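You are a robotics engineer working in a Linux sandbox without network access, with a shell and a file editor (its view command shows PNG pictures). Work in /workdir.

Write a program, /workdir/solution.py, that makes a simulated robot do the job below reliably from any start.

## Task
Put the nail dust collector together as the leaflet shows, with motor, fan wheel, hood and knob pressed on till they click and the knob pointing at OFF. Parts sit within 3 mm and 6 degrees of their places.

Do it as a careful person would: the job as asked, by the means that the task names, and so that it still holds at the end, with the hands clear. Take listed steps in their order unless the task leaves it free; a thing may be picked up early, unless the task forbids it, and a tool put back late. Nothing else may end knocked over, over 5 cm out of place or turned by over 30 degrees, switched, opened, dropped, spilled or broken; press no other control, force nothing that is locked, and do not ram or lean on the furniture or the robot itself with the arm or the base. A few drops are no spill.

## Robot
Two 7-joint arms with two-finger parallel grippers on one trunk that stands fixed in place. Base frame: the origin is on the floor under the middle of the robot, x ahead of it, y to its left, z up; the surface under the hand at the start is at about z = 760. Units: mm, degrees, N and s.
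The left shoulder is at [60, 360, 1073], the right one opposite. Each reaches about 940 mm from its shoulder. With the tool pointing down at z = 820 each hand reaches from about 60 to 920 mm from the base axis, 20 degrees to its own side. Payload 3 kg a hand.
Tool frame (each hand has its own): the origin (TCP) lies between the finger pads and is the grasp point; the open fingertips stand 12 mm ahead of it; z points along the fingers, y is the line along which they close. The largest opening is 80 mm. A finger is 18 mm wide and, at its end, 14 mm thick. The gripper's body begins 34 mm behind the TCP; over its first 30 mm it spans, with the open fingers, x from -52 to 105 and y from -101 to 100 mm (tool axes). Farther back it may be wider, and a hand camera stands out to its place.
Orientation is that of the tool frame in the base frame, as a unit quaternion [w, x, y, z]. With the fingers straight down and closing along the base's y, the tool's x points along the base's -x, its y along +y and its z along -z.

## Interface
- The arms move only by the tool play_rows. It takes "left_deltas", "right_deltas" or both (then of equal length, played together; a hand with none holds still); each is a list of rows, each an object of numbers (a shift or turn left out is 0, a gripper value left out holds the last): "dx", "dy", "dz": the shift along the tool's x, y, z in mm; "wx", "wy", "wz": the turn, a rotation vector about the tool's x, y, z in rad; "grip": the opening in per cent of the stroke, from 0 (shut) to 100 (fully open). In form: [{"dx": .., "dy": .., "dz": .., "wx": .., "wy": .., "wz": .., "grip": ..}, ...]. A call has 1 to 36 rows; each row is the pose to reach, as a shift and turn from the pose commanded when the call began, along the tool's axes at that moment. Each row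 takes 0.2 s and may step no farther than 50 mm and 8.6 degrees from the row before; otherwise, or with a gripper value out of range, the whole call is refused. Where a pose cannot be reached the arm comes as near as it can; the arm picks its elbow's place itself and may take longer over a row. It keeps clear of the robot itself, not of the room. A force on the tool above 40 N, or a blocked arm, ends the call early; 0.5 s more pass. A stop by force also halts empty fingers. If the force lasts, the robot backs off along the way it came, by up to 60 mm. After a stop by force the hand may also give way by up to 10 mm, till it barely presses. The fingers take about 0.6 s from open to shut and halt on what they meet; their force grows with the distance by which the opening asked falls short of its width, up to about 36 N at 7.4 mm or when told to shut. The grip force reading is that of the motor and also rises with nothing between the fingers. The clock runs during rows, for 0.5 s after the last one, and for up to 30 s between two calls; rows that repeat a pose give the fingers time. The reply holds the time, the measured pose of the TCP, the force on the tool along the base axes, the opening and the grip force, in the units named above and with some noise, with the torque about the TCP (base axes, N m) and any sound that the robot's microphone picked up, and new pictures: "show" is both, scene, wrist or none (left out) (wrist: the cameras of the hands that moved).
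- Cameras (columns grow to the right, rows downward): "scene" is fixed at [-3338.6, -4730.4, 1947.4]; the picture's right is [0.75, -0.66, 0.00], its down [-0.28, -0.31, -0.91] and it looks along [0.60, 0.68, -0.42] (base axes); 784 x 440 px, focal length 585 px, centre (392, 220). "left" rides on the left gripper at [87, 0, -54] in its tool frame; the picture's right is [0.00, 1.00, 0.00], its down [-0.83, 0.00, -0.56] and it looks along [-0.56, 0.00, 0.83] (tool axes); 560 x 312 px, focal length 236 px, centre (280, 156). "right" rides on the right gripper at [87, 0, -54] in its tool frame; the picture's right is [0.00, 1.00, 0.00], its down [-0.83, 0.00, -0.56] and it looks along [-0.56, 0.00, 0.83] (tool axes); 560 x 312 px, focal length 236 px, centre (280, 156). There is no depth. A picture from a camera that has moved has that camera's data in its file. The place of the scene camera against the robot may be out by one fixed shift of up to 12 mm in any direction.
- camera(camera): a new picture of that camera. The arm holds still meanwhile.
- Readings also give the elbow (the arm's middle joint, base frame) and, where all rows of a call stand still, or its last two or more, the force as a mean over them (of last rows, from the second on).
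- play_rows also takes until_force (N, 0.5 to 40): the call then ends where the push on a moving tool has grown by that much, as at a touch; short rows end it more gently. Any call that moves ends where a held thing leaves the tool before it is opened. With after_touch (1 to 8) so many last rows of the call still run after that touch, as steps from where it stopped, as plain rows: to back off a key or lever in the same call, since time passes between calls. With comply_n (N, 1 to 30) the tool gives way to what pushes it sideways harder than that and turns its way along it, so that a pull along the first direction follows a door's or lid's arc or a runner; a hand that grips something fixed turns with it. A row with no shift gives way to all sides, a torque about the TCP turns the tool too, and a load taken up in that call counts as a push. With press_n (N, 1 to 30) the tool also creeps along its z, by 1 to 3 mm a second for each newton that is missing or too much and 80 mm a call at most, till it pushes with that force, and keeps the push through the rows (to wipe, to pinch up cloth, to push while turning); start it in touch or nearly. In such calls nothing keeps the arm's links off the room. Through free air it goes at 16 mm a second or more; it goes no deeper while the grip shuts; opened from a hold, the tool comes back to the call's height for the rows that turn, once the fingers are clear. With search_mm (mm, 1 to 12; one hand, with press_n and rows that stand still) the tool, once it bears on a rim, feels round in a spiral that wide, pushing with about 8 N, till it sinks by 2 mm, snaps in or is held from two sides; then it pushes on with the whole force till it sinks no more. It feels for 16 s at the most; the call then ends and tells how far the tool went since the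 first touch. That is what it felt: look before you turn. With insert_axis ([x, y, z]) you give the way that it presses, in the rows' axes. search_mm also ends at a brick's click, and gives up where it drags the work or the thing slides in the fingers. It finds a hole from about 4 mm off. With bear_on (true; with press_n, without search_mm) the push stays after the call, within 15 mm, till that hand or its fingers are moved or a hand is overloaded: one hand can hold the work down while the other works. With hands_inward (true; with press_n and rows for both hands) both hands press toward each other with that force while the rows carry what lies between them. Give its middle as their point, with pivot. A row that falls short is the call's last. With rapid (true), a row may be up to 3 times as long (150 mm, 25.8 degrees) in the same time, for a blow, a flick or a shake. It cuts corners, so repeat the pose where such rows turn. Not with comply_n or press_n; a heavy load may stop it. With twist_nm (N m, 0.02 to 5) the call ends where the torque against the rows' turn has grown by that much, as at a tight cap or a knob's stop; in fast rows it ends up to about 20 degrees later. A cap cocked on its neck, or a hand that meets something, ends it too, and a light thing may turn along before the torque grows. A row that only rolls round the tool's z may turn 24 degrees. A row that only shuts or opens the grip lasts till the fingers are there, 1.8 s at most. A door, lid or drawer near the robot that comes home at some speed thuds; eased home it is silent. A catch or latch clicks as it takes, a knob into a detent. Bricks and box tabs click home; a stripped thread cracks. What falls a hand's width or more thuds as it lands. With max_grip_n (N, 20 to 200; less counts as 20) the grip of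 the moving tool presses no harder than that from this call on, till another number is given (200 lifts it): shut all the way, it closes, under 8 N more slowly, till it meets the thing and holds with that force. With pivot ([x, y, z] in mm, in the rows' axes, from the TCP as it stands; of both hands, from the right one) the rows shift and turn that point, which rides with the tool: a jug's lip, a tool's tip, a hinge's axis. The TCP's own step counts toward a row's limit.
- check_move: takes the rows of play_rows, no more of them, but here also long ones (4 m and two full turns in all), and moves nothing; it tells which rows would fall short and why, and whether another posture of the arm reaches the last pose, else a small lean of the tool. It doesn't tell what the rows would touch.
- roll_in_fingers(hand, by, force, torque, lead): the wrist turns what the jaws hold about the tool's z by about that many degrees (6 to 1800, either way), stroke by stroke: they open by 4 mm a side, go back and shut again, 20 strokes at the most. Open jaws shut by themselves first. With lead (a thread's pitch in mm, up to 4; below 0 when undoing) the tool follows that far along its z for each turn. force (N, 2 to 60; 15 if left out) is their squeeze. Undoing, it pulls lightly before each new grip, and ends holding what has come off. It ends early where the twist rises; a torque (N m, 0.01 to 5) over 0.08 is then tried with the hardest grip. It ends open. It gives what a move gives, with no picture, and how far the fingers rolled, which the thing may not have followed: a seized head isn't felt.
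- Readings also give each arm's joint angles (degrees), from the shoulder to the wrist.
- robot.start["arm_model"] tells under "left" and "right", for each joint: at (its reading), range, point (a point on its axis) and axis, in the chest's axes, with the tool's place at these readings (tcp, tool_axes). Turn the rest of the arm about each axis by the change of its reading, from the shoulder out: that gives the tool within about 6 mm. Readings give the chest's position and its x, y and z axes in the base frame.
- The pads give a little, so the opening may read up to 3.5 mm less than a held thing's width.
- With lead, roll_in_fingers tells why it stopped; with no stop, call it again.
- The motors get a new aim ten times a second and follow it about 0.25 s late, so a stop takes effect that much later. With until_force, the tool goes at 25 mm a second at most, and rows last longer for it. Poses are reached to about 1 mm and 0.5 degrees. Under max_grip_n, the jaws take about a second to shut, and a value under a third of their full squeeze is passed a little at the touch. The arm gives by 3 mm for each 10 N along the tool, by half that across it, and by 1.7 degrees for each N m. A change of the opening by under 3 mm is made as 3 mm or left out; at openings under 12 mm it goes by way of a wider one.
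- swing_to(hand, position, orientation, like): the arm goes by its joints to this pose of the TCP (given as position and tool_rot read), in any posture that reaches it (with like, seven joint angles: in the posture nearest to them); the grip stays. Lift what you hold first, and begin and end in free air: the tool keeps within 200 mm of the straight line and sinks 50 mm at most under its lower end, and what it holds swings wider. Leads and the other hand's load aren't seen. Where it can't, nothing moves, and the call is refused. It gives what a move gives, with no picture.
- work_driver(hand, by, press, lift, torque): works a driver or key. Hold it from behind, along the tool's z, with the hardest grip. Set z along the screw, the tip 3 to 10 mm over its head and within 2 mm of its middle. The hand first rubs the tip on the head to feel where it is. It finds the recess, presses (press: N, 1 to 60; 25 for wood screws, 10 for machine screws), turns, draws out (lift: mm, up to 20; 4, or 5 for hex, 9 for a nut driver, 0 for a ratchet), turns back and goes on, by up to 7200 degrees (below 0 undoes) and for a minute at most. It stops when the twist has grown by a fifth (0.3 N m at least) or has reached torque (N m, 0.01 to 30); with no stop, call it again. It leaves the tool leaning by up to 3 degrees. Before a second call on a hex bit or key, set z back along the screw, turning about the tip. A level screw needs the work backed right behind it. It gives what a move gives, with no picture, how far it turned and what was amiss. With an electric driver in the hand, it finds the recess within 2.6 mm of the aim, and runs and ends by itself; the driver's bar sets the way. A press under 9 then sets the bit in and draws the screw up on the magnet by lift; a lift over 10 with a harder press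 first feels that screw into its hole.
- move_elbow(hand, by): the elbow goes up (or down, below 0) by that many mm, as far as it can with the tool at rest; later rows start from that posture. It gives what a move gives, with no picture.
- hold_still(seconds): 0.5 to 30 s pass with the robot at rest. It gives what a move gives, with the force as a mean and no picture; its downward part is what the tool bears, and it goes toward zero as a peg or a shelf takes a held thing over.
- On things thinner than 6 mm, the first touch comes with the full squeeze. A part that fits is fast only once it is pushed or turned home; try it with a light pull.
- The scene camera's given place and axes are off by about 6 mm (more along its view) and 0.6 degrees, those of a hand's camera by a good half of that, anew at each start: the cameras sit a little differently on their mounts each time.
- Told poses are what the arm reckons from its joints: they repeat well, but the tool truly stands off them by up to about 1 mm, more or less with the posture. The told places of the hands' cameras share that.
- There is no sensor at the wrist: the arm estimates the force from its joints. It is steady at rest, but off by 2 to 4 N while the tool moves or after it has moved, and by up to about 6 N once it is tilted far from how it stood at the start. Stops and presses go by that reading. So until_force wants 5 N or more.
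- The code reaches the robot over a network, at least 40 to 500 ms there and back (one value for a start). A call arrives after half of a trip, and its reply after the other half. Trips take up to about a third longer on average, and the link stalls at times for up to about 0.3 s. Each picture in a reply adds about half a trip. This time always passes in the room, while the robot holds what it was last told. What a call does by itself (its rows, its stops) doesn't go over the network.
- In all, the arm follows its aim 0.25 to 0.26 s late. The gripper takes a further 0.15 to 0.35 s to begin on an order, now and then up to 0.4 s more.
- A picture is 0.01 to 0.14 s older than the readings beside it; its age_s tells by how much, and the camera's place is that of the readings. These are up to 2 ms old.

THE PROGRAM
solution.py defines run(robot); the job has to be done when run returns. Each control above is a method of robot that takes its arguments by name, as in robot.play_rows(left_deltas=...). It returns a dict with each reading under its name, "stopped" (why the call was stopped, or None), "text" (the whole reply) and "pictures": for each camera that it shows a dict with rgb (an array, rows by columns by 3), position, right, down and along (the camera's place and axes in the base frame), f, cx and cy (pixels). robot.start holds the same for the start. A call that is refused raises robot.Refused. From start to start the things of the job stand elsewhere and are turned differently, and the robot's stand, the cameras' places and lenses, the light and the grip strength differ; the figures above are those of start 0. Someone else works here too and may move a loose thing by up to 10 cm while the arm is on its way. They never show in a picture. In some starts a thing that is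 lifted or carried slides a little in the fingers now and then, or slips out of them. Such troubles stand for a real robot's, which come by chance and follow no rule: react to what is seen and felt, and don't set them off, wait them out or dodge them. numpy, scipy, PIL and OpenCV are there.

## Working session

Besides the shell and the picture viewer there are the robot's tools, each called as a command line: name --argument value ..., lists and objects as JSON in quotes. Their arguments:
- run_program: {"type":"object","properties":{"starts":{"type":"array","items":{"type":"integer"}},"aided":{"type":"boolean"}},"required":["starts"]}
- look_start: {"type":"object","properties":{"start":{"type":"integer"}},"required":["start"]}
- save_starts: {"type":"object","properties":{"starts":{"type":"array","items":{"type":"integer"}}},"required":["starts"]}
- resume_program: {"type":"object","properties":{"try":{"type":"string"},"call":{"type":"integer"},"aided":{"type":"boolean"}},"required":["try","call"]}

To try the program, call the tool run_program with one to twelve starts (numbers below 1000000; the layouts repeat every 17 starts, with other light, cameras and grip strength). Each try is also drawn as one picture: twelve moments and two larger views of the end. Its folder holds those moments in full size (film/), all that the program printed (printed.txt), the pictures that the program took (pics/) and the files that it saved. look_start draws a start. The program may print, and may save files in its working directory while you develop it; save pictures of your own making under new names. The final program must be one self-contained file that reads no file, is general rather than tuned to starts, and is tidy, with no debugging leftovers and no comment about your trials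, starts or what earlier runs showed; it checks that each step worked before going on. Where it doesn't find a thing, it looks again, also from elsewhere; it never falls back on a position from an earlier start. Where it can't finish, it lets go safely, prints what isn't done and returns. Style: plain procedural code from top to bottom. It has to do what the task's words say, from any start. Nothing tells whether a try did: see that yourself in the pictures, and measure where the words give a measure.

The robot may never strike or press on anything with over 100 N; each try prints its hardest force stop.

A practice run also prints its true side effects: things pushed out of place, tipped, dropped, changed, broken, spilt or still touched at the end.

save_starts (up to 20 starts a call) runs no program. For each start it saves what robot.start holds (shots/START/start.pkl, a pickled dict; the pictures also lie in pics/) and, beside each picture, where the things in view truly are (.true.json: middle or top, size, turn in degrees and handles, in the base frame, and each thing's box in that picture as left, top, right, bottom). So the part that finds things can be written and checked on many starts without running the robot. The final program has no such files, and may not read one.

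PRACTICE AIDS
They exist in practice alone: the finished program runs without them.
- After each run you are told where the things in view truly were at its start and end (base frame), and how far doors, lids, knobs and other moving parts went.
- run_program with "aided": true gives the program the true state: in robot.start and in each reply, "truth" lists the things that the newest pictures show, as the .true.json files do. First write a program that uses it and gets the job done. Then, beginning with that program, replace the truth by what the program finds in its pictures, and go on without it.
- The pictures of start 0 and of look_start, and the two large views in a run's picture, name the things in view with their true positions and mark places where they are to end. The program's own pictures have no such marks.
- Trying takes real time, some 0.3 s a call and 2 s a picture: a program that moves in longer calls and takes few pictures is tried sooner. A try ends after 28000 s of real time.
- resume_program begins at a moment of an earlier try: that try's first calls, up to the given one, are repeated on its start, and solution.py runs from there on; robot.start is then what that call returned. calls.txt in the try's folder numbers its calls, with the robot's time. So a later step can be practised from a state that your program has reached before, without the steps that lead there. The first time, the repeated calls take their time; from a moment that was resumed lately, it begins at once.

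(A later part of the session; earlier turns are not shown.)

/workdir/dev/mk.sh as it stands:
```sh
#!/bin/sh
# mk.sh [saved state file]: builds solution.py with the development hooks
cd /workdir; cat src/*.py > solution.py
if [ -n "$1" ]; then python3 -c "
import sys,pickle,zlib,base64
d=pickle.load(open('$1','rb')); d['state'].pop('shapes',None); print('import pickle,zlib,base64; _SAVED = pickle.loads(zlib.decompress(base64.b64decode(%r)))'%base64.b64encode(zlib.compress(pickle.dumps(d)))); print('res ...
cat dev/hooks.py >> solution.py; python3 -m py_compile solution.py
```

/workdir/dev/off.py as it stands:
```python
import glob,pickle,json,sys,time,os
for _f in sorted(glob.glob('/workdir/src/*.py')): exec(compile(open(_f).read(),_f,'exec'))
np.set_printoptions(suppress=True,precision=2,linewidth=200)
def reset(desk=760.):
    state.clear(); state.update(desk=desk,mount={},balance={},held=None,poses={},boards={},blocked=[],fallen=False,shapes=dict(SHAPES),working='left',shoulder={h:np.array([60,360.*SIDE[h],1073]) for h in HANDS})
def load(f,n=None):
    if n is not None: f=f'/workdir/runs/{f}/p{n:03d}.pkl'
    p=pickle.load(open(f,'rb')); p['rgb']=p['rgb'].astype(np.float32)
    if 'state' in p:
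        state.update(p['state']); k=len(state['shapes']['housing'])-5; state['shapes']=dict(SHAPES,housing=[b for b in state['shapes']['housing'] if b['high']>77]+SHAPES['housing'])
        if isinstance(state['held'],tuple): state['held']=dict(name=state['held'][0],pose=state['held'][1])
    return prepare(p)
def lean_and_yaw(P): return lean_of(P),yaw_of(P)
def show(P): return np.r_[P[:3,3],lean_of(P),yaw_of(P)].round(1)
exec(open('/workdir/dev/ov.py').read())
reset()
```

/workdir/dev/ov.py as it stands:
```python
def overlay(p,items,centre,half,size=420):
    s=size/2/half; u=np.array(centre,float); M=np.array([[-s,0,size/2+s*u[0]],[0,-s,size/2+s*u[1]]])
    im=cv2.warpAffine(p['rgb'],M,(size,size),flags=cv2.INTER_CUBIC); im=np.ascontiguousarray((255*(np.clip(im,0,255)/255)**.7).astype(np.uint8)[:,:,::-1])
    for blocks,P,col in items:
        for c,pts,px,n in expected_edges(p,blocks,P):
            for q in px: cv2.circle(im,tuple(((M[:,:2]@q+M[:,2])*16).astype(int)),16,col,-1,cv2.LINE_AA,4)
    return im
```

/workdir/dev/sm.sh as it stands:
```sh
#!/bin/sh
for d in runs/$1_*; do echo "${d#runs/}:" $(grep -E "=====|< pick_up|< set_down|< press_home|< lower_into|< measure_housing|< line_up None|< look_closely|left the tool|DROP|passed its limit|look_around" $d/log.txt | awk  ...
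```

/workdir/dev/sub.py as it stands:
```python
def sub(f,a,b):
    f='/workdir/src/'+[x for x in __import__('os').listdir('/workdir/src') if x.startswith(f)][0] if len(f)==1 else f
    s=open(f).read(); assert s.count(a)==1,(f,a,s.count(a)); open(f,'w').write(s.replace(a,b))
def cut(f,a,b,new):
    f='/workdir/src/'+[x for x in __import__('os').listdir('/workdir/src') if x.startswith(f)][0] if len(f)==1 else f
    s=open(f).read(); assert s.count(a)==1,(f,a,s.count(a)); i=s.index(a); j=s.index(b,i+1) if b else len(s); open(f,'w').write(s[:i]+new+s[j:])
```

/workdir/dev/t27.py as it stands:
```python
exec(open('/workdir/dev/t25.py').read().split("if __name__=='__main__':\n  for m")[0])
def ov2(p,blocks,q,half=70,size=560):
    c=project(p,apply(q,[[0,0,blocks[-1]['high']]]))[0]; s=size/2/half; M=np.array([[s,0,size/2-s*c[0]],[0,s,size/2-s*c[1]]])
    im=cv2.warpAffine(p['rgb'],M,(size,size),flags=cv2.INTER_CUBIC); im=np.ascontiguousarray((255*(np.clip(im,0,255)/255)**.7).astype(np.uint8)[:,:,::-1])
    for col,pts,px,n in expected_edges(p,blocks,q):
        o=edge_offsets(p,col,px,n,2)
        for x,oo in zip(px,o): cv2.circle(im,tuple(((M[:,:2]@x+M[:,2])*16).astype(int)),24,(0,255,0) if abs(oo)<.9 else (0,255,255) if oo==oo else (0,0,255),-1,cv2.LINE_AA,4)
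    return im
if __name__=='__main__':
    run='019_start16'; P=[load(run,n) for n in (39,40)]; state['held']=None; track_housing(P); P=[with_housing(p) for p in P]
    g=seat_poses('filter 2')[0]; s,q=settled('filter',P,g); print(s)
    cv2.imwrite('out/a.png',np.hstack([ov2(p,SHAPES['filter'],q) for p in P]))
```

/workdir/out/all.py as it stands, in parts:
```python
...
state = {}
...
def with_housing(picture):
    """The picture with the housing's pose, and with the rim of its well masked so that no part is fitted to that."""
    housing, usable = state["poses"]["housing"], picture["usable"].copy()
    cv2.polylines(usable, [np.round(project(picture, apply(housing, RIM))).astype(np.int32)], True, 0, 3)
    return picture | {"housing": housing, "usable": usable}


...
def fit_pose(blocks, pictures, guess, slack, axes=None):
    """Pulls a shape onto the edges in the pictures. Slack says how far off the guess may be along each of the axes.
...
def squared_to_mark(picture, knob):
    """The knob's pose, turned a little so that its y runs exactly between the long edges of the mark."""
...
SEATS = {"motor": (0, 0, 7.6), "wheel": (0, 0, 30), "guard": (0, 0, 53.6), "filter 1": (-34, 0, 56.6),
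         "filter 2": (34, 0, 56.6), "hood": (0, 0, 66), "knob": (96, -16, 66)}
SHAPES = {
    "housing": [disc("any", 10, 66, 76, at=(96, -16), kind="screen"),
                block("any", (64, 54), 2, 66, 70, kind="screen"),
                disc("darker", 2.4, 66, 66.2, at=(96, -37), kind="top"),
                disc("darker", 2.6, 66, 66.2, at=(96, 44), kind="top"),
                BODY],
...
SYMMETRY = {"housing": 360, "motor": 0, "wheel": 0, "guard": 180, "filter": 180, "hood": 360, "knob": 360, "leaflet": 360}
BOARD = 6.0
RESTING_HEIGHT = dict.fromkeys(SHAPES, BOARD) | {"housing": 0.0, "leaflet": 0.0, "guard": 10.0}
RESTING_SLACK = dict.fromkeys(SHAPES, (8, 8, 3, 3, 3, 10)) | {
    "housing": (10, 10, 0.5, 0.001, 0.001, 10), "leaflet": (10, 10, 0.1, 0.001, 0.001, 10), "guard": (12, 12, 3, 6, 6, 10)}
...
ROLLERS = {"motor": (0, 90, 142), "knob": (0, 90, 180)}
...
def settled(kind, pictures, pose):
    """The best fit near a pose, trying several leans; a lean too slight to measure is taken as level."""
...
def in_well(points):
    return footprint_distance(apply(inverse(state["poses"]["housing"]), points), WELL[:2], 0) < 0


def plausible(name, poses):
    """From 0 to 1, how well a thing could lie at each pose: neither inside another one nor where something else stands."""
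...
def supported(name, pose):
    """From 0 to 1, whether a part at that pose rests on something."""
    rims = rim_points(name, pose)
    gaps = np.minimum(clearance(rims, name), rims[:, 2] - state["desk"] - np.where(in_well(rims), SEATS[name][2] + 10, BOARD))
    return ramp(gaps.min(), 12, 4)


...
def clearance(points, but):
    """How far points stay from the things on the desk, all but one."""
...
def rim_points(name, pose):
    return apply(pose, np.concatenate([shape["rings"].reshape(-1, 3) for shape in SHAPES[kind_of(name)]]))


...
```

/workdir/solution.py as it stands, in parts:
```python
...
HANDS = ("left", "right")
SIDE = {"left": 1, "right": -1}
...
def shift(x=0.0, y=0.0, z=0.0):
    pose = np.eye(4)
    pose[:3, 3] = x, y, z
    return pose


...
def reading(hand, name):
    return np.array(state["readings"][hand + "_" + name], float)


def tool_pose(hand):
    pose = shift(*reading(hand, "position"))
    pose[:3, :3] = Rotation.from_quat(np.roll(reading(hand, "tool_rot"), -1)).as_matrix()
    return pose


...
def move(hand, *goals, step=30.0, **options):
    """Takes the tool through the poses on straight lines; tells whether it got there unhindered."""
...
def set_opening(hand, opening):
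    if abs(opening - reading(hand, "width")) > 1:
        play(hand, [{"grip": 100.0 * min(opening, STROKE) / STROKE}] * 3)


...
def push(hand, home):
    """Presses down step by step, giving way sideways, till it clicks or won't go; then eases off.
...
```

```bash
cd /workdir && sed -n '/===== guard/,$p' runs/035_start1704/log.txt | cut -c1-260 | tail -n +70 | head -30; cat > dev/t51.py <<'EOF'
exec(open('/workdir/dev/off.py').read())
run='035_start1704'; P=[load(run,n) for n in (24,25)]; state['map']=pickle.load(open('runs/'+run+'/map.pk','rb')); P=[with_housing(p) for p in P]
s,q=settled('guard',P,state['poses']['guard']); print(s,show(q),state['desk'],plausible('guard',q[None]),supported('guard',q))
EOF
python3 dev/t51.py; for d in runs/035_* runs/02[01]_*; do echo $d $(grep "< calibrate" $d/log.txt | tail -1 | awk '{print $(NF-1)}') $(sed -n '/===== guard/,$p' $d/log.txt | grep -m1 "< settled" | cut -c1-90)  $(sed -n '/===== guard/,$p' $d/log.txt | grep -m1 "< look_closely" | cut -c18-24); done
```

```text
    #117 pic36 right [796.2, -89.8, 941.5, -0.1, -0.0, 5.7] q [25.0, 55.0, -9.0, 53.0, 8.0, 72.0, 12.0]
    #118 t=343.3 play_ r n=18 p (796.00, -89.30, 942.50) F (-0.60, -0.50, 0.90) w 79.90
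    #119 pic37 right [796.0, -89.3, 942.5, 0.0, -0.2, 106.0] q [17.0, 54.0, 6.0, 54.0, -6.0, 72.0, -84.0]
    > settled guard (pic36, pic37) [847.4, -22.5, 763.4, -18.7, 10.4, 55.3]
    < settled (0.66, [845.7, -23.8, 766.1, -22.1, 11.1, 56.4]) 0.1s
    > settled guard (pic36, pic37) [836.1, -38.7, 767.0, -0.2, 0.1, 59.0]
    < settled (0.88, [836.1, -38.7, 766.9, -0.0, 0.0, 59.0]) 0.2s
  < look_closely ((0.66, [845.7, -23.8, 766.1, -22.1, 11.1, 56.4]), (0.36, [836.1, -38.7, 766.9, -0.0, 0.0, 59.0])) 1.1s
< measure None [845.7, -23.8, 766.1, -22.1, 11.1, 56.4] ERR None 49.4s
> move_part guard
  > plan_move guard
    > free_spots guard
    < free_spots <(939, 4, 4)> 0.3s
  < plan_move {cost:83.13, risk:68.91, hand:left, grip:[-5.1, 35.4, 28.1, -28.0, -26.1, 96.8], spot:[793.9, -104.3, 758.2, -0.0, 0.0, 60.0]} 2.4s
  > drag_clear guard
#120 t=352.5 play_ r n=23 p (381.20, -471.10, 1123.80) F (1.60, 0.40, 0.20) w 79.90
0.8669743928495176 [835.7 -38.7 766.7  -0.    0.   59.1] 752.1892973528965 [1.] 0.43722275471684213
runs/035_start1700 754.92 < settled (0.73, [741.8, 343.8, 766.0, 6.0, -0.1, 5.8]) 0.2s ((0.73,
runs/035_start1701 759.54 < settled (0.73, [554.1, 616.4, 770.0, -10.0, -3.0, 109.2]) 0.2s ((0.73,
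runs/035_start1702 751.04 < settled (0.83, [727.4, 197.1, 763.8, -0.0, 0.0, 168.7]) 0.2s ((0.54,
runs/035_start1703 757.77 < settled (0.68, [580.7, 587.7, 768.4, -0.2, -5.8, 85.3]) 0.2s ((0.68,
runs/035_start1704 752.19 < settled (0.87, [835.7, -38.7, 766.7, -0.0, 0.0, 59.1]) 0.2s ((0.36,
runs/035_start1705 759.02 < settled (0.74, [799.2, 287.1, 764.0, -0.0, 0.0, 69.9]) 0.2s ((0.74,
runs/035_start1706 763.57 < settled (0.72, [714.4, 369.5, 775.8, -0.0, 0.0, 92.3]) 0.2s ((0.52,
runs/035_start1707 753.04 < settled (0.72, [774.9, 423.4, 760.0, 0.0, 9.4, 88.9]) 0.2s ((0.72,
runs/020_start12 762.88 < settled (0.78, [878.9, 220.4, 771.6, -10.5, 3.1, 169.2]) 0.2s ((0.78,
runs/020_start13 762.31 < settled (0.84, [830.3, 336.6, 774.3, -0.0, 0.0, 126.7]) 0.2s ((0.84,
runs/020_start14 756.58 < settled (0.77, [575.6, 684.3, 768.1, 5.9, 2.1, 22.7]) 0.2s ((0.77,
runs/020_start15 762.39 < settled (0.76, [662.5, 572.5, 770.5, -2.1, 7.9, 13.7]) 0.2s ((0.76,
runs/020_start16 762.27 < settled (0.81, [858.3, 368.9, 774.8, -0.0, 0.0, 78.0]) 0.2s ((0.81,
runs/020_start5 751.09 < settled (0.76, [799.6, 287.5, 756.8, -0.0, 0.0, 69.9]) 0.2s ((0.76,
runs/020_start8 749.51 < settled (0.77, [719.4, 498.5, 757.6, -0.3, 8.8, 100.2]) 0.2s ((0.77,
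runs/020_start9 759.90 < settled (0.74, [649.9, 395.6, 770.4, -9.9, 0.3, 95.3]) 0.2s ((0.74,
runs/021_start120 755.09 < settled (0.71, [555.9, 613.4, 765.9, -10.3, -2.9, 109.0]) 0.2s ((0.71,
runs/021_start121 762.60 < settled (0.76, [727.3, 197.0, 774.4, 0.0, 0.0, 168.7]) 0.2s ((0.76,
runs/021_start122 754.09 < settled (0.68, [581.0, 586.9, 764.8, -0.5, -5.7, 85.2]) 0.1s ((0.68,
runs/021_start123 753.70 < settled (0.80, [836.0, -40.0, 765.2, 0.0, 0.0, 59.1]) 0.2s ((0.80,
runs/021_start125 762.38 < settled (0.68, [714.4, 370.0, 774.7, 0.0, 0.0, 92.4]) 0.2s ((0.68,
runs/021_start126 766.83 < settled (0.80, [774.8, 423.0, 774.3, 0.1, 9.1, 89.0]) 0.2s ((0.80,
runs/021_start129 753.37 < settled (0.72, [305.6, 800.8, 761.2, -5.5, 5.8, 122.1]) 0.2s ((0.72,
runs/021_start130 767.71 < settled (0.81, [633.8, 363.0, 779.4, 0.8, -4.4, 73.0]) 0.2s ((0.81,
```

```bash
cd /workdir && python3 - <<'EOF'
exec(open('dev/sub.py').read())
sub('f', '''    """From 0 to 1, whether a part at that pose rests on something."""
    rims = rim_points(name, pose)
    gaps = np.minimum(clearance(rims, name), rims[:, 2] - state["desk"] - np.where(in_well(rims), SEATS[name][2] + 10, BOARD))
''', '''    """From 0 to 1, whether a part at that pose rests on something; a wide one may lie on a board's ribs."""
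    rims, floor = rim_points(name, pose), BOARD if name in ROLLERS else BOARD + RIB
    gaps = np.minimum(clearance(rims, name), rims[:, 2] - state["desk"] - np.where(in_well(rims), SEATS[name][2] + 10, floor))
''')
sub('e', '''BOARD = 6.0
''', '''BOARD = 6.0
RIB = 7.0
''')
EOF
python3 dev/t51.py; sh dev/mk.sh
```

```text
0.8669743928495176 [835.7 -38.7 766.7  -0.    0.   59.1] 752.1892973528965 [1.] 1.0
```

run_program --starts '[1708,1709,1710,1711,1712,1713,1714,1715]'

```text
start 1708: the program ran to its end; ended at 524 s after 229 calls; force stops 0; side effects: none; picture: runs/036_start1708/film.png
truly, at the start (base frame, mm): dust collector housing middle [668.0, 162.0, 798.0], turned -86.0 degrees; fan guard middle [720.0, 499.0, 776.0], turned 100.0 degrees; filter cassette middle [654.0, -217.0, 777.0], turned 5.0 degrees; filter cassette middle [759.0, -197.0, 777.0], turned 56.0 degrees; fan motor middle [573.0, 345.0, 783.0], turned -90.0 degrees; fan wheel middle [673.0, 362.0, 776.0], turned -90.0 degrees; grille hood middle [683.0, -60.0, 783.0], turned -1.0 degrees; speed knob middle [571.0, 420.0, 774.0], turned 0.0 degrees; blue parts board middle [689.0, -125.0, 763.0], turned -85.0 degrees; teal parts board middle [633.0, 440.0, 766.0], turned -90.0 degrees; cotton pad middle [909.0, -184.0, 763.0], its own corners [[871.0, -167.0, 763.0], [888.0, -214.0, 763.0], [948.0, -201.0, 763.0], [930.0, -154.0, 763.0]], 100% lying open; cotton pad middle [899.0, -115.0, 763.0], its own corners [[864.0, -92.0, 763.0], [873.0, -141.0, 763.0], [934.0, -139.0, 763.0], [925.0, -89.0, 763.0]], 100% lying open
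truly, at the end (base frame, mm): dust collector housing middle [668.0, 162.0, 798.0], turned -86.0 degrees; fan guard middle [667.0, 183.0, 821.0], turned 94.0 degrees; filter cassette middle [670.0, 148.0, 828.0], turned -86.0 degrees; grille hood middle [666.0, 183.0, 843.0], turned -86.0 degrees; speed knob middle [657.0, 86.0, 834.0], turned -86.0 degrees
truly, parts that move: acetone pump slides from 0 (shut) to 8 (open) mm: -0 at the start, -0 to -0 on the way, -0 at the end; pink curing lamp ten second button slides from 0 (shut) to 3 (open) mm: -0 at the start, -0 to -0 on the way, -0 at the end; pink curing lamp thirty second button slides from 0 (shut) to 3 (open) mm: -0 at the start, -0 to -0 on the way, -0 at the end; pink curing lamp sixty second button slides from 0 (shut) to 3 (open) mm: -0 at the start, -0 to -0 on the way, -0 at the end
Fitted the motor.
Fitted the wheel.
Fitted the guard.
Fitted the filter 1.
Fitted the filter 2.
Fitted the hood.
Fitted the knob.
calls [229, 50] cpu 69

start 1709: the program ran to its end; ended at 486 s after 225 calls; force stops 0; side effects: none; picture: runs/036_start1709/film.png
truly, at the start (base frame, mm): dust collector housing middle [657.0, 25.0, 791.0], turned -96.0 degrees; fan guard middle [649.0, 396.0, 772.0], turned -85.0 degrees; filter cassette middle [564.0, -337.0, 770.0], turned -81.0 degrees; filter cassette middle [693.0, -344.0, 770.0], turned 5.0 degrees; fan motor middle [571.0, 188.0, 776.0], turned -90.0 degrees; fan wheel middle [657.0, 215.0, 770.0], turned -22.0 degrees; grille hood middle [604.0, -190.0, 777.0], turned -61.0 degrees; speed knob middle [569.0, 263.0, 767.0], turned 0.0 degrees; blue parts board middle [642.0, -261.0, 756.0], turned -85.0 degrees; teal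 parts board middle [631.0, 283.0, 760.0], turned -90.0 degrees; cotton pad middle [821.0, -295.0, 757.0], its own corners [[790.0, -267.0, 756.0], [791.0, -316.0, 756.0], [852.0, -323.0, 756.0], [850.0, -272.0, 756.0]], 100% lying open; cotton pad middle [822.0, -364.0, 757.0], its own corners [[786.0, -341.0, 756.0], [796.0, -390.0, 756.0], [857.0, -386.0, 756.0], [846.0, -337.0, 756.0]], 100% lying open; acetone pump middle [947.0, -351.0, 848.0], slid to -0.0 (shut 0.0, open 8.0); instrument tray middle [827.0, -511.0, 768.0], turned -90.0 degrees; gel brush middle [776.0, -81.0, 758.0], turned -92.0 degrees
truly, at the end (base frame, mm): dust collector housing middle [657.0, 26.0, 791.0], turned -96.0 degrees; fan guard middle [660.0, 47.0, 815.0], turned -96.0 degrees; filter cassette middle [655.0, 13.0, 821.0], turned -96.0 degrees; grille hood middle [659.0, 47.0, 837.0], turned -96.0 degrees; speed knob middle [633.0, -47.0, 828.0], turned -96.0 degrees; dust collector leaflet middle [607.0, 703.0, 886.0], turned -88.0 degrees
truly, parts that move: acetone pump slides from 0 (shut) to 8 (open) mm: -0 at the start, -0 to -0 on the way, -0 at the end
Fitted the motor.
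Fitted the wheel.
Fitted the guard.
Fitted the filter 1.
Fitted the filter 2.
Fitted the hood.
Fitted the knob.
calls [225, 51] cpu 70

start 1710: the program ran to its end; ended at 516 s after 234 calls; force stops 0; side effects: none; picture: runs/036_start1710/film.png
truly, at the start (base frame, mm): dust collector housing middle [431.0, 448.0, 798.0], turned -42.0 degrees; fan guard middle [307.0, 801.0, 776.0], turned 122.0 degrees; filter cassette middle [684.0, 184.0, 777.0], turned 40.0 degrees; filter cassette middle [750.0, 239.0, 777.0], turned 40.0 degrees; fan motor middle [310.0, 573.0, 783.0], turned -47.0 degrees; fan wheel middle [371.0, 654.0, 777.0], turned -47.0 degrees; grille hood middle [594.0, 301.0, 784.0], turned -160.0 degrees; speed knob middle [257.0, 626.0, 774.0], turned 43.0 degrees; dust collector leaflet middle [5.0, 949.0, 893.0], turned -46.0 degrees; teal parts board middle [289.0, 683.0, 767.0], turned -47.0 degrees; blue parts board middle [661.0, 279.0, 763.0], turned -50.0 degrees
truly, at the end (base frame, mm): dust collector housing middle [431.0, 448.0, 798.0], turned -41.0 degrees; fan guard middle [415.0, 461.0, 822.0], turned 139.0 degrees; filter cassette middle [441.0, 438.0, 828.0], turned 139.0 degrees; grille hood middle [415.0, 462.0, 844.0], turned -42.0 degrees; speed knob middle [476.0, 386.0, 834.0], turned -42.0 degrees; gel brush middle [644.0, 516.0, 765.0], turned -49.0 degrees
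truly, parts that move: pink curing lamp ten second button slides from 0 (shut) to 3 (open) mm: -0 at the start, -0 to -0 on the way, -0 at the end; pink curing lamp thirty second button slides from 0 (shut) to 3 (open) mm: -0 at the start, -0 to -0 on the way, -0 at the end; pink curing lamp sixty second button slides from 0 (shut) to 3 (open) mm: -0 at the start, -0 to -0 on the way, -0 at the end; shaker start button slides from 0 (shut) to 3 (open) mm: -0 at the start, -0 to -0 on the way, -0 at the end
Fitted the motor.
Fitted the wheel.
Fitted the guard.
Fitted the filter 2.
Fitted the filter 1.
Fitted the hood.
Fitted the knob.
calls [234, 52] cpu 65

start 1711: the program ran to its end; ended at 550 s after 266 calls; force stops 0; side effects: none; picture: runs/036_start1711/film.png
truly, at the start (base frame, mm): dust collector housing middle [618.0, 27.0, 795.0], turned -92.0 degrees; fan guard middle [634.0, 362.0, 777.0], turned -107.0 degrees; filter cassette middle [573.0, -342.0, 774.0], turned -6.0 degrees; filter cassette middle [659.0, -351.0, 774.0], turned -6.0 degrees; fan motor middle [619.0, 190.0, 780.0], turned -81.0 degrees; fan wheel middle [715.0, 223.0, 774.0], turned -81.0 degrees; grille hood middle [685.0, -203.0, 781.0], turned 30.0 degrees; speed knob middle [628.0, 239.0, 772.0], turned -80.0 degrees; blue parts board middle [625.0, -259.0, 760.0], turned -96.0 degrees; cotton pad middle [830.0, -293.0, 761.0], its own corners [[800.0, -263.0, 760.0], [799.0, -313.0, 760.0], [859.0, -322.0, 760.0], [860.0, -272.0, 760.0]], 100% lying open; cotton pad middle [827.0, -362.0, 761.0], its own corners [[792.0, -338.0, 760.0], [801.0, -387.0, 760.0], [861.0, -386.0, 760.0], [853.0, -336.0, 760.0]], 100% lying open; teal parts board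 middle [664.0, 293.0, 764.0], turned -81.0 degrees; gel brush middle [794.0, -78.0, 762.0], turned -95.0 degrees
truly, at the end (base frame, mm): dust collector housing middle [618.0, 27.0, 795.0], turned -92.0 degrees; fan guard middle [620.0, 49.0, 819.0], turned -92.0 degrees; filter cassette middle [620.0, 84.0, 825.0], turned -92.0 degrees; filter cassette middle [618.0, 15.0, 825.0], turned -92.0 degrees; grille hood middle [619.0, 49.0, 841.0], turned -92.0 degrees; speed knob middle [600.0, -47.0, 832.0], turned -91.0 degrees
truly, parts that move: acetone pump slides from 0 (shut) to 8 (open) mm: -0 at the start, -0 to -0 on the way, -0 at the end
Fitted the motor.
Fitted the wheel.
Fitted the guard.
Fitted the filter 1.
Fitted the filter 2.
Fitted the hood.
Fitted the knob.
calls [266, 62] cpu 84

start 1712: the program ran to its end; ended at 536 s after 253 calls; force stops 0; side effects: none; picture: runs/036_start1712/film.png
truly, at the start (base frame, mm): dust collector housing middle [749.0, -113.0, 801.0], turned -6.0 degrees; fan guard middle [879.0, 222.0, 780.0], turned -11.0 degrees; filter cassette middle [610.0, -480.0, 780.0], turned 27.0 degrees; filter cassette middle [738.0, -505.0, 780.0], turned -162.0 degrees; fan motor middle [742.0, 44.0, 786.0], turned 69.0 degrees; fan wheel middle [832.0, 32.0, 779.0], turned -106.0 degrees; grille hood middle [703.0, -319.0, 786.0], turned -52.0 degrees; speed knob middle [750.0, 116.0, 777.0], turned -16.0 degrees; blue parts board middle [696.0, -394.0, 766.0], turned -104.0 degrees; cotton pad middle [846.0, -489.0, 767.0], its own corners [[823.0, -454.0, 766.0], [812.0, -502.0, 766.0], [869.0, -524.0, 766.0], [880.0, -475.0, 766.0]], 100% lying open; cotton pad middle [829.0,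 -556.0, 766.0], its own corners [[800.0, -525.0, 766.0], [798.0, -576.0, 766.0], [858.0, -587.0, 766.0], [860.0, -536.0, 766.0]], 100% lying open; teal parts board middle [815.0, 118.0, 769.0], turned -106.0 degrees
truly, at the end (base frame, mm): dust collector housing middle [748.0, -112.0, 801.0], turned -5.0 degrees; fan guard middle [726.0, -109.0, 824.0], turned -5.0 degrees; fan wheel middle [727.0, -110.0, 804.0], turned -75.0 degrees; grille hood middle [727.0, -110.0, 846.0], turned -5.0 degrees; speed knob middle [821.0, -135.0, 837.0], turned -10.0 degrees
truly, parts that move: acetone pump slides from 0 (shut) to 8 (open) mm: -0 at the start, -0 to -0 on the way, -0 at the end
Fitted the motor.
Fitted the wheel.
Fitted the guard.
Fitted the filter 2.
Fitted the filter 1.
Fitted the hood.
Fitted the knob.
calls [253, 59] cpu 79

start 1713: the program ran to its end; ended at 568 s after 250 calls; force stops 1, the hardest at 40 N; side effects: none; picture: runs/036_start1713/film.png
truly, at the start (base frame, mm): dust collector housing middle [782.0, -14.0, 805.0], turned -94.0 degrees; fan guard middle [831.0, 336.0, 787.0], turned 127.0 degrees; filter cassette middle [672.0, -357.0, 784.0], turned 64.0 degrees; filter cassette middle [825.0, -370.0, 784.0], turned -42.0 degrees; fan motor middle [739.0, 144.0, 790.0], turned 12.0 degrees; fan wheel middle [835.0, 172.0, 783.0], turned -91.0 degrees; grille hood middle [731.0, -205.0, 790.0], turned 80.0 degrees; speed knob middle [734.0, 231.0, 781.0], turned -1.0 degrees; teal parts board middle [796.0, 251.0, 773.0], turned -91.0 degrees; blue parts board middle [746.0, -279.0, 770.0], turned -96.0 degrees
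truly, at the end (base frame, mm): dust collector housing middle [783.0, -10.0, 805.0], turned -94.0 degrees; filter cassette middle [782.0, -22.0, 835.0], turned 87.0 degrees; filter cassette middle [788.0, 46.0, 835.0], turned -94.0 degrees; grille hood middle [785.0, 12.0, 850.0], turned -94.0 degrees; speed knob middle [762.0, -83.0, 841.0], turned -94.0 degrees
truly, parts that move: acetone pump slides from 0 (shut) to 8 (open) mm: -0 at the start, -0 to -0 on the way, -0 at the end
Fitted the motor.
Fitted the wheel.
Fitted the guard.
Fitted the filter 1.
Fitted the filter 2.
Fitted the hood.
Fitted the knob.
calls [250, 53] cpu 65

start 1714: the program ran to its end; ended at 502 s after 248 calls; force stops 0; side effects: none; picture: runs/036_start1714/film.png
truly, at the start (base frame, mm): dust collector housing middle [665.0, 336.0, 794.0], turned -72.0 degrees; fan guard middle [576.0, 683.0, 775.0], turned -157.0 degrees; filter cassette middle [679.0, -33.0, 773.0], turned -140.0 degrees; filter cassette middle [796.0, -25.0, 773.0], turned 17.0 degrees; fan motor middle [590.0, 498.0, 779.0], turned -70.0 degrees; fan wheel middle [678.0, 548.0, 772.0], turned -70.0 degrees; grille hood middle [729.0, 115.0, 779.0], turned -73.0 degrees; speed knob middle [561.0, 549.0, 770.0], turned -29.0 degrees; blue parts board middle [729.0, 46.0, 759.0], turned -73.0 degrees
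truly, at the end (base frame, mm): dust collector housing middle [665.0, 336.0, 794.0], turned -72.0 degrees; fan guard middle [658.0, 356.0, 817.0], turned -72.0 degrees; filter cassette middle [647.0, 390.0, 824.0], turned -72.0 degrees; filter cassette middle [669.0, 324.0, 824.0], turned -72.0 degrees; fan wheel middle [658.0, 357.0, 796.0], turned -67.0 degrees; grille hood middle [658.0, 357.0, 839.0], turned -72.0 degrees; speed knob middle [672.0, 260.0, 830.0], turned -72.0 degrees
truly, parts that move: acetone pump slides from 0 (shut) to 8 (open) mm: -0 at the start, -0 to -0 on the way, -0 at the end
Fitted the motor.
Fitted the wheel.
Fitted the guard.
Fitted the filter 1.
Fitted the filter 2.
Fitted the hood.
Fitted the knob.
calls [248, 56] cpu 70

start 1715: the program ran to its end; ended at 590 s after 239 calls; force stops 0; side effects: none; picture: runs/036_start1715/film.png
truly, at the start (base frame, mm): dust collector housing middle [655.0, 227.0, 805.0], turned -88.0 degrees; fan guard middle [663.0, 573.0, 782.0], turned 14.0 degrees; filter cassette middle [593.0, -142.0, 784.0], turned -9.0 degrees; filter cassette middle [716.0, -143.0, 784.0], turned 7.0 degrees; fan motor middle [557.0, 381.0, 790.0], turned 3.0 degrees; fan wheel middle [640.0, 452.0, 783.0], turned -75.0 degrees; grille hood middle [675.0, 7.0, 790.0], turned -83.0 degrees; speed knob middle [558.0, 448.0, 781.0], turned -12.0 degrees; teal parts board middle [582.0, 518.0, 773.0], turned -75.0 degrees; blue parts board middle [663.0, -61.0, 770.0], turned -83.0 degrees; practice nail middle [791.0, 477.0, 778.0], turned -80.0 degrees; practice nail middle [799.0, 393.0, 778.0], turned -86.0 degrees; practice nail middle [782.0, 562.0, 778.0], turned -81.0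 degrees
truly, at the end (base frame, mm): dust collector housing middle [655.0, 227.0, 805.0], turned -88.0 degrees; filter cassette middle [655.0, 215.0, 835.0], turned -88.0 degrees; grille hood middle [654.0, 249.0, 850.0], turned -88.0 degrees; speed knob middle [642.0, 152.0, 841.0], turned -88.0 degrees
truly, parts that move: acetone pump slides from 0 (shut) to 8 (open) mm: -0 at the start, -0 to -0 on the way, -0 at the end; pink curing lamp ten second button slides from 0 (shut) to 3 (open) mm: -0 at the start, -0 to -0 on the way, -0 at the end; pink curing lamp thirty second button slides from 0 (shut) to 3 (open) mm: -0 at the start, -0 to -0 on the way, -0 at the end; pink curing lamp sixty second button slides from 0 (shut) to 3 (open) mm: -0 at the start, -0 to -0 on the way, -0 at the end
Fitted the motor.
Fitted the wheel.
Fitted the guard.
Fitted the filter 1.
Fitted the filter 2.
Fitted the hood.
Fitted the knob.
calls [239, 51] cpu 67
```

```bash
cd /workdir && sh dev/sm.sh 036; sed -n '/===== knob/,$p' runs/036_start1712/log.txt | cut -c1-220
```

```text
036_start1708: | motor: .71 p l| wheel: .86 p l| guard: .80 p l .72| filter: .84 p l .91| filter: .92 p l .87| hood: .90 p l P| knob: .98 p l
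036_start1709: | motor: .68 p l| wheel: .90 p l| guard: .77 p l .72| filter: .81 p l .68| filter: .87 p l .88| hood: .84 p l P| knob: .98 p l
036_start1710: look_! look_!| motor: .75 p l| wheel: .92 p l| guard: .76 p l .71| filter: .91 p l .79| filter: .87 p l .92| hood: .91 p l P| knob: .99 p l
036_start1711: | motor: .71 p l| wheel: .91 p SLIP line_! .91 p l| guard: .77 p l .73| filter: .91 p l .66| filter: .92 p l .88| hood: .87 p l P| knob: .98 pick_! .97 .97 p l
036_start1712: | motor: .70 p l| wheel: .92 pick_! .90 .87 p l| guard: .74 p line_! set_d! measu! .64| filter: .88 p l .74| filter: .87 p l .90| hood: .88 p l P| knob: .99 p l
036_start1713: | motor: .68 p l| wheel: .90 p l| guard: .82 p l .58| filter: .84 p lower! LIMIT l .73| filter: .81 p l .84| hood: .90 p l P| knob: .98 p lower! l
036_start1714: | motor: .70 p l| wheel: .90 p l| guard: .76 p l .71| filter: .82 p l .73| filter: .81 p lower! l .79| hood: .87 pick_! .87 .77 p l P| knob: .96 p l
036_start1715: | motor: .67 p l| wheel: .91 p l| guard: .76 p l .65| filter: .82 p l .87| filter: .85 p l .98| hood: .88 p lower! l P| knob: .99 p l
===== knob after call 222
> plan_move knob
< plan_move {cost:7.52, risk:5.15, hand:right, grip:[-2.8, -2.4, 16.7, 11.6, -13.8, 40.0], spot:None} 0.0s
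> measure right knob
  > look_closely right knob [750.1, 116.2, 768.4, 0.5, -0.3, -16.1] False
    #223 t=485.0 play_ r n=10 p (708.40, 87.00, 902.80) F (0.50, 1.90, 0.70) w 0.00
    #224 t=486.9 play_ r n=3 p (708.40, 87.00, 902.90) F (0.40, 1.70, 0.60) w 80.10
    #225 pic56 right [708.4, 87.0, 902.9, 0.2, -0.3, 99.7] q [32.0, 58.0, 4.0, 54.0, -4.0, 68.0, -64.0]
    #226 t=491.2 play_ r n=18 p (708.00, 87.40, 902.20) F (0.40, 0.20, 0.40) w 80.10
    #227 pic57 right [708.0, 87.4, 902.2, -0.2, 0.1, -0.5] q [40.0, 59.0, -10.0, 53.0, 9.0, 70.0, 32.0]
    > settled knob (pic56, pic57) [750.1, 116.2, 768.4, 0.5, -0.3, -16.1]
    < settled (0.99, [750.4, 115.6, 770.2, -0.0, -0.0, -15.8]) 0.2s
    > settled knob (pic56, pic57) [750.5, 115.6, 770.1, -0.2, -0.0, -16.1]
    < settled (0.99, [750.4, 115.6, 770.2, -0.0, -0.0, -15.8]) 0.2s
  < look_closely ((0.99, [750.4, 115.6, 770.2, -0.0, -0.0, -15.8]), (0.99, [750.4, 115.6, 770.2, -0.0, -0.0, -15.8])) 0.8s
< measure None [750.4, 115.6, 770.2, -0.0, -0.0, -15.8] ERR None 0.8s
> move_part knob
  > plan_move knob
  < plan_move {cost:7.63, risk:5.26, hand:right, grip:[-2.8, -2.4, 16.7, 11.6, -13.8, 40.0], spot:None} 0.0s
  > pick_up knob {cost:7.63, risk:5.26, hand:right, grip:[-2.8, -2.4, 16.7, 11.6, -13.8, 40.0], spot:None}
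    #228 t=493.7 play_ r n=3 p (708.00, 87.40, 902.20) F (0.50, 0.30, 0.50) w 49.90
    #229 t=495.9 play_ r n=8 p (746.90, 114.20, 902.10) F (-0.70, 0.60, 1.40) w 49.90
    #230 t=500.3 play_ r n=19 until_force=12 p (747.00, 114.00, 813.20) F (1.10, -0.70, 0.20) w 49.90
    #231 pic58 right [747.0, 114.0, 813.2, 7.5, -16.5, 24.2] q [40.0, 66.0, -9.0, 58.0, 7.0, 39.0, 9.0]
    fit (pic58) moved [-0.5, -0.0, -0.0, 0.0, -0.0, 0.2] [0.97]
    #232 t=501.8 play_ r n=3 p (747.10, 113.80, 813.20) F (1.00, -0.40, 0.50) w 40.00
    #233 t=503.9 play_ r n=8 until_force=7 p (747.40, 114.10, 787.00) F (0.40, 0.80, 0.20) w 40.00
    #234 t=505.5 play_ r n=3 p (747.40, 114.10, 787.00) F (0.40, 0.80, 0.30) w 26.80
    #235 t=506.9 play_ r n=4 p (747.10, 114.30, 813.00) F (-0.20, 0.90, 0.40) w 26.80
  < pick_up True 0.1s
  > line_up right knob
    #236 t=508.3 play_ r n=4 p (747.20, 114.20, 894.70) F (0.30, 1.40, 1.50) w 26.80
    #237 t=511.2 play_ r n=12 p (820.20, -138.80, 872.30) F (1.50, 1.60, 1.00) w 26.80
    > look_at_held right
      #238 pic59 right [820.2, -138.8, 872.3, 10.1, -14.7, 34.0] q [17.0, 50.0, -2.0, 78.0, 12.0, 36.0, -27.0]
      held moved [0.1, 0.1, 0.0, 0.0, -0.0, 0.1]
    < look_at_held pic59 ERR None 0.2s
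    > track_housing (pic59)
      fit (pic59) moved [-0.1, 0.5, -0.0, 0.0, -0.0, -0.3] [0.83]
    < track_housing True 0.0s
  < line_up [822.0, -136.5, 829.9, 0.0, 0.0, -6.2] [728.2, -110.3, 763.9, 0.0, 0.0, -6.2] ERR None 0.2s
  > lower_into_seat right knob [822.0, -136.5, 829.9, 0.0, 0.0, -6.2] feel=False
    #239 t=512.9 play_ r n=4 until_force=7 p (819.20, -137.70, 860.80) F (0.40, 1.20, 0.90) w 26.80
    #240 t=513.9 play_ r n=2 p (819.20, -138.00, 860.70) F (0.70, 0.90, 0.60) w 26.80
    #241 t=515.7 play_ r n=9 until_force=6 p (819.40, -138.40, 854.90) F (0.60, 0.60, 0.90) w 26.80 STOP stopped in row 6 (right hand): the force on the tool changed by as much as was asked; the commanded pose now lies o
    > push right [819.3, -138.3, 846.8, 10.0, -14.9, 34.0]
      #242 t=517.1 play_ r n=4 p (819.40, -138.40, 854.80) F (-1.30, 0.00, 6.00) w 26.80
      #243 t=518.4 play_ r n=4 p (819.40, -138.50, 854.80) F (-1.90, 1.10, 10.20) w 26.80
      #244 t=519.8 play_ r n=4 p (819.10, -138.50, 852.80) F (0.60, -1.10, 8.40) w 26.80
      #245 t=521.2 play_ r n=4 p (819.00, -138.60, 852.40) F (0.40, 0.60, 10.40) w 26.80
      #246 t=522.5 play_ r n=4 p (819.20, -138.60, 851.90) F (-0.40, 0.30, 11.60) w 26.80
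      #247 t=523.9 play_ r n=4 p (819.20, -138.60, 851.40) F (-0.90, 0.00, 13.00) w 26.80
      #248 t=525.3 play_ r n=4 p (819.40, -138.60, 846.60) F (1.30, 0.40, 11.30) w 26.80 HEARD snap : snap
      #249 t=526.7 play_ r n=4 p (819.40, -138.60, 846.60) F (2.00, -0.10, 1.00) w 26.80
    < push None 0.0s
  < lower_into_seat True [96.2, -16.2, 65.8, 0.1, -0.2, 0.1] 0.0s
  > let_go right
    #250 t=528.2 play_ r n=3 p (819.80, -138.90, 846.80) F (2.70, -1.10, 1.60) w 33.40
    #251 t=529.6 play_ r n=4 p (818.70, -138.30, 868.00) F (1.90, 0.80, -0.20) w 33.90
    #252 t=530.8 play_ r n=3 p (819.40, -138.40, 902.80) F (0.90, 2.50, 0.00) w 33.90
  < let_go None 0.0s
< move_part None 0.4s
#253 t=536.0 play_ r n=23 p (380.70, -469.70, 1124.50) F (1.10, 0.40, -1.90) w 33.90
```

```bash
cd /workdir && grep -n -B22 -A8 "passed its limit" runs/036_start1713/log.txt | cut -c1-230
```

```text
302-    < track_housing True 0.0s
303-  < line_up [787.1, 41.1, 830.7, -0.0, 0.0, 85.8] [784.6, 7.2, 766.6, -0.0, 0.0, -94.2] ERR None 0.5s
304-  > lower_into_seat right filter 1 [787.1, 41.1, 830.7, -0.0, 0.0, 85.8] feel=False
305-    #134 t=325.2 play_ r n=5 until_force=7 p (770.20, 42.70, 862.10) F (1.50, -0.90, 0.30) w 51.20
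306-    #135 t=326.4 play_ r n=2 p (769.20, 43.50, 861.80) F (1.00, -1.40, 0.50) w 51.20
307-    #136 t=328.3 play_ r n=7 until_force=6 p (770.00, 42.20, 856.00) F (-0.70, -0.10, 4.10) w 51.20 STOP stopped in row 5 (right hand): the force on the tool changed by as much as was asked; the commanded pose now lies on the 
308-  < lower_into_seat False [-33.5, 0.3, 68.4, 0.4, 0.1, 179.9] 0.0s
309-  > line_up right filter 1
310-    #137 t=329.6 play_ r n=2 p (770.20, 42.70, 881.80) F (1.90, -1.00, 0.30) w 51.20
311-    #138 t=331.2 play_ r n=4 p (770.00, 42.50, 879.70) F (-0.40, -2.60, 2.20) w 51.20
312-    > look_at_held right
313-      #139 pic35 right [770.0, 42.5, 879.7, -0.8, -12.1, -4.6] q [26.0, 59.0, 8.0, 57.0, -16.0, 54.0, 43.0]
314-      held moved [0.1, 0.0, -0.3, -0.0, -0.1, 0.0]
315-    < look_at_held pic35 ERR None 0.2s
316-    > track_housing (pic35)
317-      fit (pic35) moved [-0.1, 0.2, -0.0, 0.0, 0.0, -0.0] [0.73]
318-    < track_housing True 0.0s
319-  < line_up [787.0, 41.3, 830.7, -0.0, 0.0, 85.7] [784.5, 7.4, 766.6, -0.0, 0.0, -94.3] ERR None 0.2s
320-  > lower_into_seat right filter 1 [787.0, 41.3, 830.7, -0.0, 0.0, 85.7] feel=True
321-    #140 t=333.8 play_ r n=5 until_force=7 p (770.20, 43.00, 861.40) F (0.50, -1.40, -0.10) w 51.20
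322-    #141 t=335.0 play_ r n=2 p (770.20, 42.80, 861.40) F (0.90, -1.40, 0.30) w 51.20
323-    #142 t=336.9 play_ r n=6 until_force=6 p (770.00, 42.90, 856.40) F (0.10, -0.90, 2.90) w 51.20 STOP stopped in row 5 (right hand): the force on the tool changed by as much as was asked; the commanded pose now lies on the r
324:    #143 t=346.5 play_ r n=4 press_n=10 search_mm=3 insert_axis=[0.2041210515522389, -0.0008221687987726503, 0.9789453101944329] p (768.90, 43.50, 849.90) F (-0.20, -2.10, 0.90) w 51.20 STOP stopped in row 4 (right hand): the 
325-  < lower_into_seat True [-35.2, -1.4, 62.3, -0.6, 0.7, -178.6] 0.0s
326-  > let_go right
327-    #144 t=348.0 play_ r n=3 p (768.90, 43.90, 849.90) F (0.60, -1.70, 0.30) w 54.40
328-    #145 t=349.6 play_ r n=4 p (769.10, 44.60, 871.40) F (-0.40, -1.70, 0.30) w 54.40
329-    #146 t=351.1 play_ r n=3 p (769.20, 44.50, 906.80) F (0.30, -1.50, 0.20) w 54.40
330-  < let_go None 0.0s
331-< move_part None 1.2s
332-> measure right filter 1
```

```bash
cd /workdir && ls runs/036_start1712 | grep -v "^p0"; ls runs/036_start1712/film runs/036_start1712/pics | head -40; sed -n 324p runs/036_start1713/log.txt; tail -3 runs/036_start1712/calls.txt
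```

```text
before_filter1.pk
before_filter2.pk
before_guard.pk
before_hood.pk
before_knob.pk
before_motor.pk
before_wheel.pk
calls.txt
film
film.png
log.txt
map.pk
pics
printed.txt
solution.py
runs/036_start1712/film:
00_0s.png
01_24s.png
02_53s.png
03_107s.png
04_135s.png
05_163s.png
06_203s.png
07_242s.png
08_328s.png
09_388s.png
10_481s.png
11_536s.png

runs/036_start1712/pics:
000_left.json
000_left.png
000_right.json
000_right.png
000_scene.json
000_scene.png
004_left.json
004_left.png
007_right.json
007_right.png
010_right.json
010_right.png
012_right.json
012_right.png
014_right.json
014_right.png
017_right.json
017_right.png
020_right.json
020_right.png
022_right.json
022_right.png
027_left.json
027_left.png
029_left.json
    #143 t=346.5 play_ r n=4 press_n=10 search_mm=3 insert_axis=[0.2041210515522389, -0.0008221687987726503, 0.9789453101944329] p (768.90, 43.50, 849.90) F (-0.20, -2.10, 0.90) w 51.20 STOP stopped in row 4 (right hand): the force on the tool passed its limit at 40 N (the readings are from after the stop); the commanded pose is now the measured one
251 529.6 s play_rows
252 530.8 s play_rows
253 536.0 s play_rows
```

```bash
cd /workdir && cat > dev/t52.py <<'EOF'
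exec(open('/workdir/dev/t27.py').read().split("if __name__=='__main__':\n    run")[0])
ims=[]
for n in (58,59):
    p=load('036_start1712',n); q=p['tool']@state['held']['pose'] if state['held'] else state['poses']['knob']
    q2=fit_pose(SHAPES['knob'],[p],q,(1,1,1,.1,.1,5))[0]
    print(show(q),show(q2),show(squared_to_mark(p,q2)))
    ims.append(ov2(p,SHAPES['knob'],q2,50,500))
cv2.imwrite('out/a.png',np.hstack(ims))
EOF
python3 dev/t52.py
```

```text
[750.4 115.6 770.2  -0.   -0.  -15.8] [750.2 115.6 770.1   0.   -0.  -15.2] [750.2 115.6 770.1   0.   -0.  -16.1]
[ 822.9 -136.9  855.5    0.1    0.2   -6. ] [ 822.3 -137.   855.5    0.1    0.2   -5.7] [ 822.3 -137.   855.5    0.1    0.2   -6.5]
```

View /workdir/out/a.png

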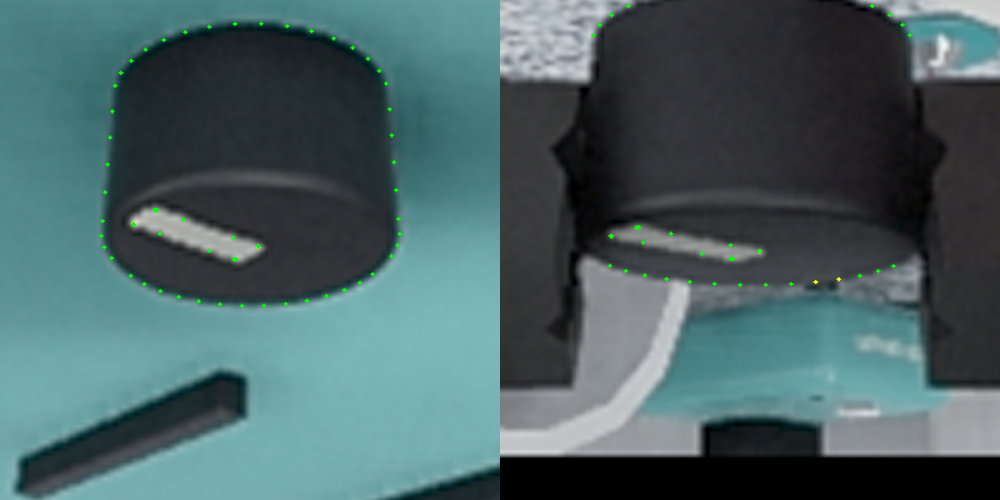

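```bash
cd /workdir && cat src/*.py > solution.py && cat >> solution.py <<'EOF'

def run(robot):
    state.update(robot=robot, readings=dict(robot.start), clicked=False, desk=764, poses={}, shoulder={h:np.array([60,360.*SIDE[h],1073]) for h in HANDS})
    h='right'
    def tr(tag):
        r=robot.camera(camera=h)
        print(tag, reading(h,'position'), reading(h,'wrist_force'), reading(h,'ft_torque'), state['clicked'], [(t['centre'],t['yaw']) for t in r['truth'] if t['name'].startswith(('speed','dust collector h'))])
        return r
    r=tr('start'); print([t for t in r['truth'] if t['name'].startswith('speed')])
    global nudge
    n0=nudge
    def nudge(hand,way):
        r=n0(hand,way); tr('n'); return r
    push(h, shift(z=846.8-tool_pose(h)[2,3])@tool_pose(h))
    set_opening(h,34); tr('open')
    move(h, shift(z=22) @ tool_pose(h), step=8); tr('up')
EOF
```

```text
(no output)
```

resume_program --try "036_start1712" --call 241 --aided true

```text
start 1712: the program ran to its end; ended at 532 s after 23 calls; force stops 0; side effects: none; picture: runs/037_start1712/film.png
truly, at the start (base frame, mm): dust collector housing middle [749.0, -113.0, 801.0], turned -6.0 degrees; fan guard middle [879.0, 222.0, 780.0], turned -11.0 degrees; filter cassette middle [610.0, -480.0, 780.0], turned 27.0 degrees; filter cassette middle [738.0, -505.0, 780.0], turned -162.0 degrees; fan motor middle [742.0, 44.0, 786.0], turned 69.0 degrees; fan wheel middle [832.0, 32.0, 779.0], turned -106.0 degrees; grille hood middle [703.0, -319.0, 786.0], turned -52.0 degrees; speed knob middle [750.0, 116.0, 777.0], turned -16.0 degrees; blue parts board middle [696.0, -394.0, 766.0], turned -104.0 degrees; cotton pad middle [846.0, -489.0, 767.0], its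 own corners [[823.0, -454.0, 766.0], [812.0, -502.0, 766.0], [869.0, -524.0, 766.0], [880.0, -475.0, 766.0]], 100% lying open; cotton pad middle [829.0, -556.0, 766.0], its own corners [[800.0, -525.0, 766.0], [798.0, -576.0, 766.0], [858.0, -587.0, 766.0], [860.0, -536.0, 766.0]], 100% lying open; teal parts board middle [815.0, 118.0, 769.0], turned -106.0 degrees
truly, at the end (base frame, mm): dust collector housing middle [748.0, -112.0, 801.0], turned -6.0 degrees; fan guard middle [726.0, -110.0, 824.0], turned -6.0 degrees; filter cassette middle [761.0, -113.0, 831.0], turned 174.0 degrees; fan motor middle [726.0, -110.0, 788.0], turned 65.0 degrees; fan wheel middle [726.0, -110.0, 804.0], turned -75.0 degrees; grille hood middle [726.0, -110.0, 846.0], turned -6.0 degrees; speed knob middle [820.0, -136.0, 837.0], turned -10.0 degrees; gel brush middle [857.0, -271.0, 767.0], turned -107.0 degrees; gel brush middle [889.0, -280.0, 767.0], turned -103.0 degrees; practice nail middle [967.0, -47.0, 774.0], turned -107.0 degrees; gel brush middle [922.0, -289.0, 767.0], turned -104.0 degrees; pink gel pot middle [1005.0, -217.0, 772.0], turned -105.0 degrees; red polish pot middle [985.0, -295.0, 772.0], turned -105.0 degrees; practice nail middle [988.0, 35.0, 774.0], turned -101.0 degrees; teal parts board middle [815.0, 118.0, 769.0], turned -106.0 degrees; pink gel pot lid middle [1061.0, -236.0, 767.0], turned -105.0 degrees
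truly, parts that move: acetone pump slides from 0 (shut) to 8 (open) mm: -0 at the start, -0 to -0 on the way, -0 at the end
start [ 819.3 -138.4  854.8] [0.6 0.6 0.9] [-0.45  0.15  0.05] False [([750.0, -113.0, 801.0], -6.0), ([822.0, -136.0, 845.0], -10.0)]
[{'name': 'speed knob', 'centre': [822.0, -136.0, 845.0], 'size': [28.0, 28.0, 16.0], 'yaw': -10.0, 'tilt': 1, 'foot_top_z': [836.0, 854.0]}]
n [ 819.3 -138.4  854.7] [-1.3  0.1  6. ] [-0.45  0.19  0.06] False [([750.0, -113.0, 801.0], -6.0), ([822.0, -136.0, 845.0], -10.0)]
n [ 819.3 -138.5  854.7] [-3.5 -0.4 10.2] [-0.46  0.21  0.08] False [([750.0, -113.0, 801.0], -6.0), ([822.0, -136.0, 845.0], -10.0)]
n [ 819.  -138.5  853. ] [-0.2  1.1  8.9] [-0.4  -0.1   0.22] False [([750.0, -113.0, 801.0], -6.0), ([822.0, -137.0, 840.0], -10.0)]
n [ 819.  -138.6  848.9] [1.3 0.4 5.2] [-0.55  0.05  0.18] False [([750.0, -113.0, 801.0], -6.0), ([822.0, -137.0, 839.0], -10.0)]
n [ 819.2 -138.8  848.1] [0.7 0.4 7.5] [-0.55  0.07  0.15] False [([750.0, -113.0, 801.0], -6.0), ([822.0, -137.0, 838.0], -10.0)]
n [ 819.4 -138.8  848. ] [-1.6 -0.3 12.2] [-0.55  0.09  0.16] False [([750.0, -113.0, 801.0], -6.0), ([822.0, -137.0, 838.0], -10.0)]
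n [ 819.4 -138.8  847.9] [-2.9  0.9 16.3] [-0.56  0.1   0.16] False [([750.0, -113.0, 801.0], -6.0), ([822.0, -137.0, 838.0], -10.0)]
n [ 819.1 -138.8  846.9] [-1.3  0.7 18.9] [-0.5   0.16  0.12] True [([750.0, -113.0, 801.0], -6.0), ([822.0, -137.0, 837.0], -10.0)]
n [ 819.2 -138.8  846.9] [0.2 1.2 1. ] [-0.52  0.    0.14] True [([750.0, -113.0, 801.0], -6.0), ([822.0, -137.0, 837.0], -10.0)]
open [ 819.3 -139.4  847.1] [ 3.2  0.6 -0.2] [-0.38  0.01  0.1 ] True [([748.0, -112.0, 801.0], -5.0), ([821.0, -135.0, 837.0], -10.0)]
up [ 818.5 -138.8  868.9] [ 0.3  2.3 -0.2] [-0.52  0.21 -0.02] True [([748.0, -112.0, 801.0], -6.0), ([820.0, -136.0, 837.0], -10.0)]
```

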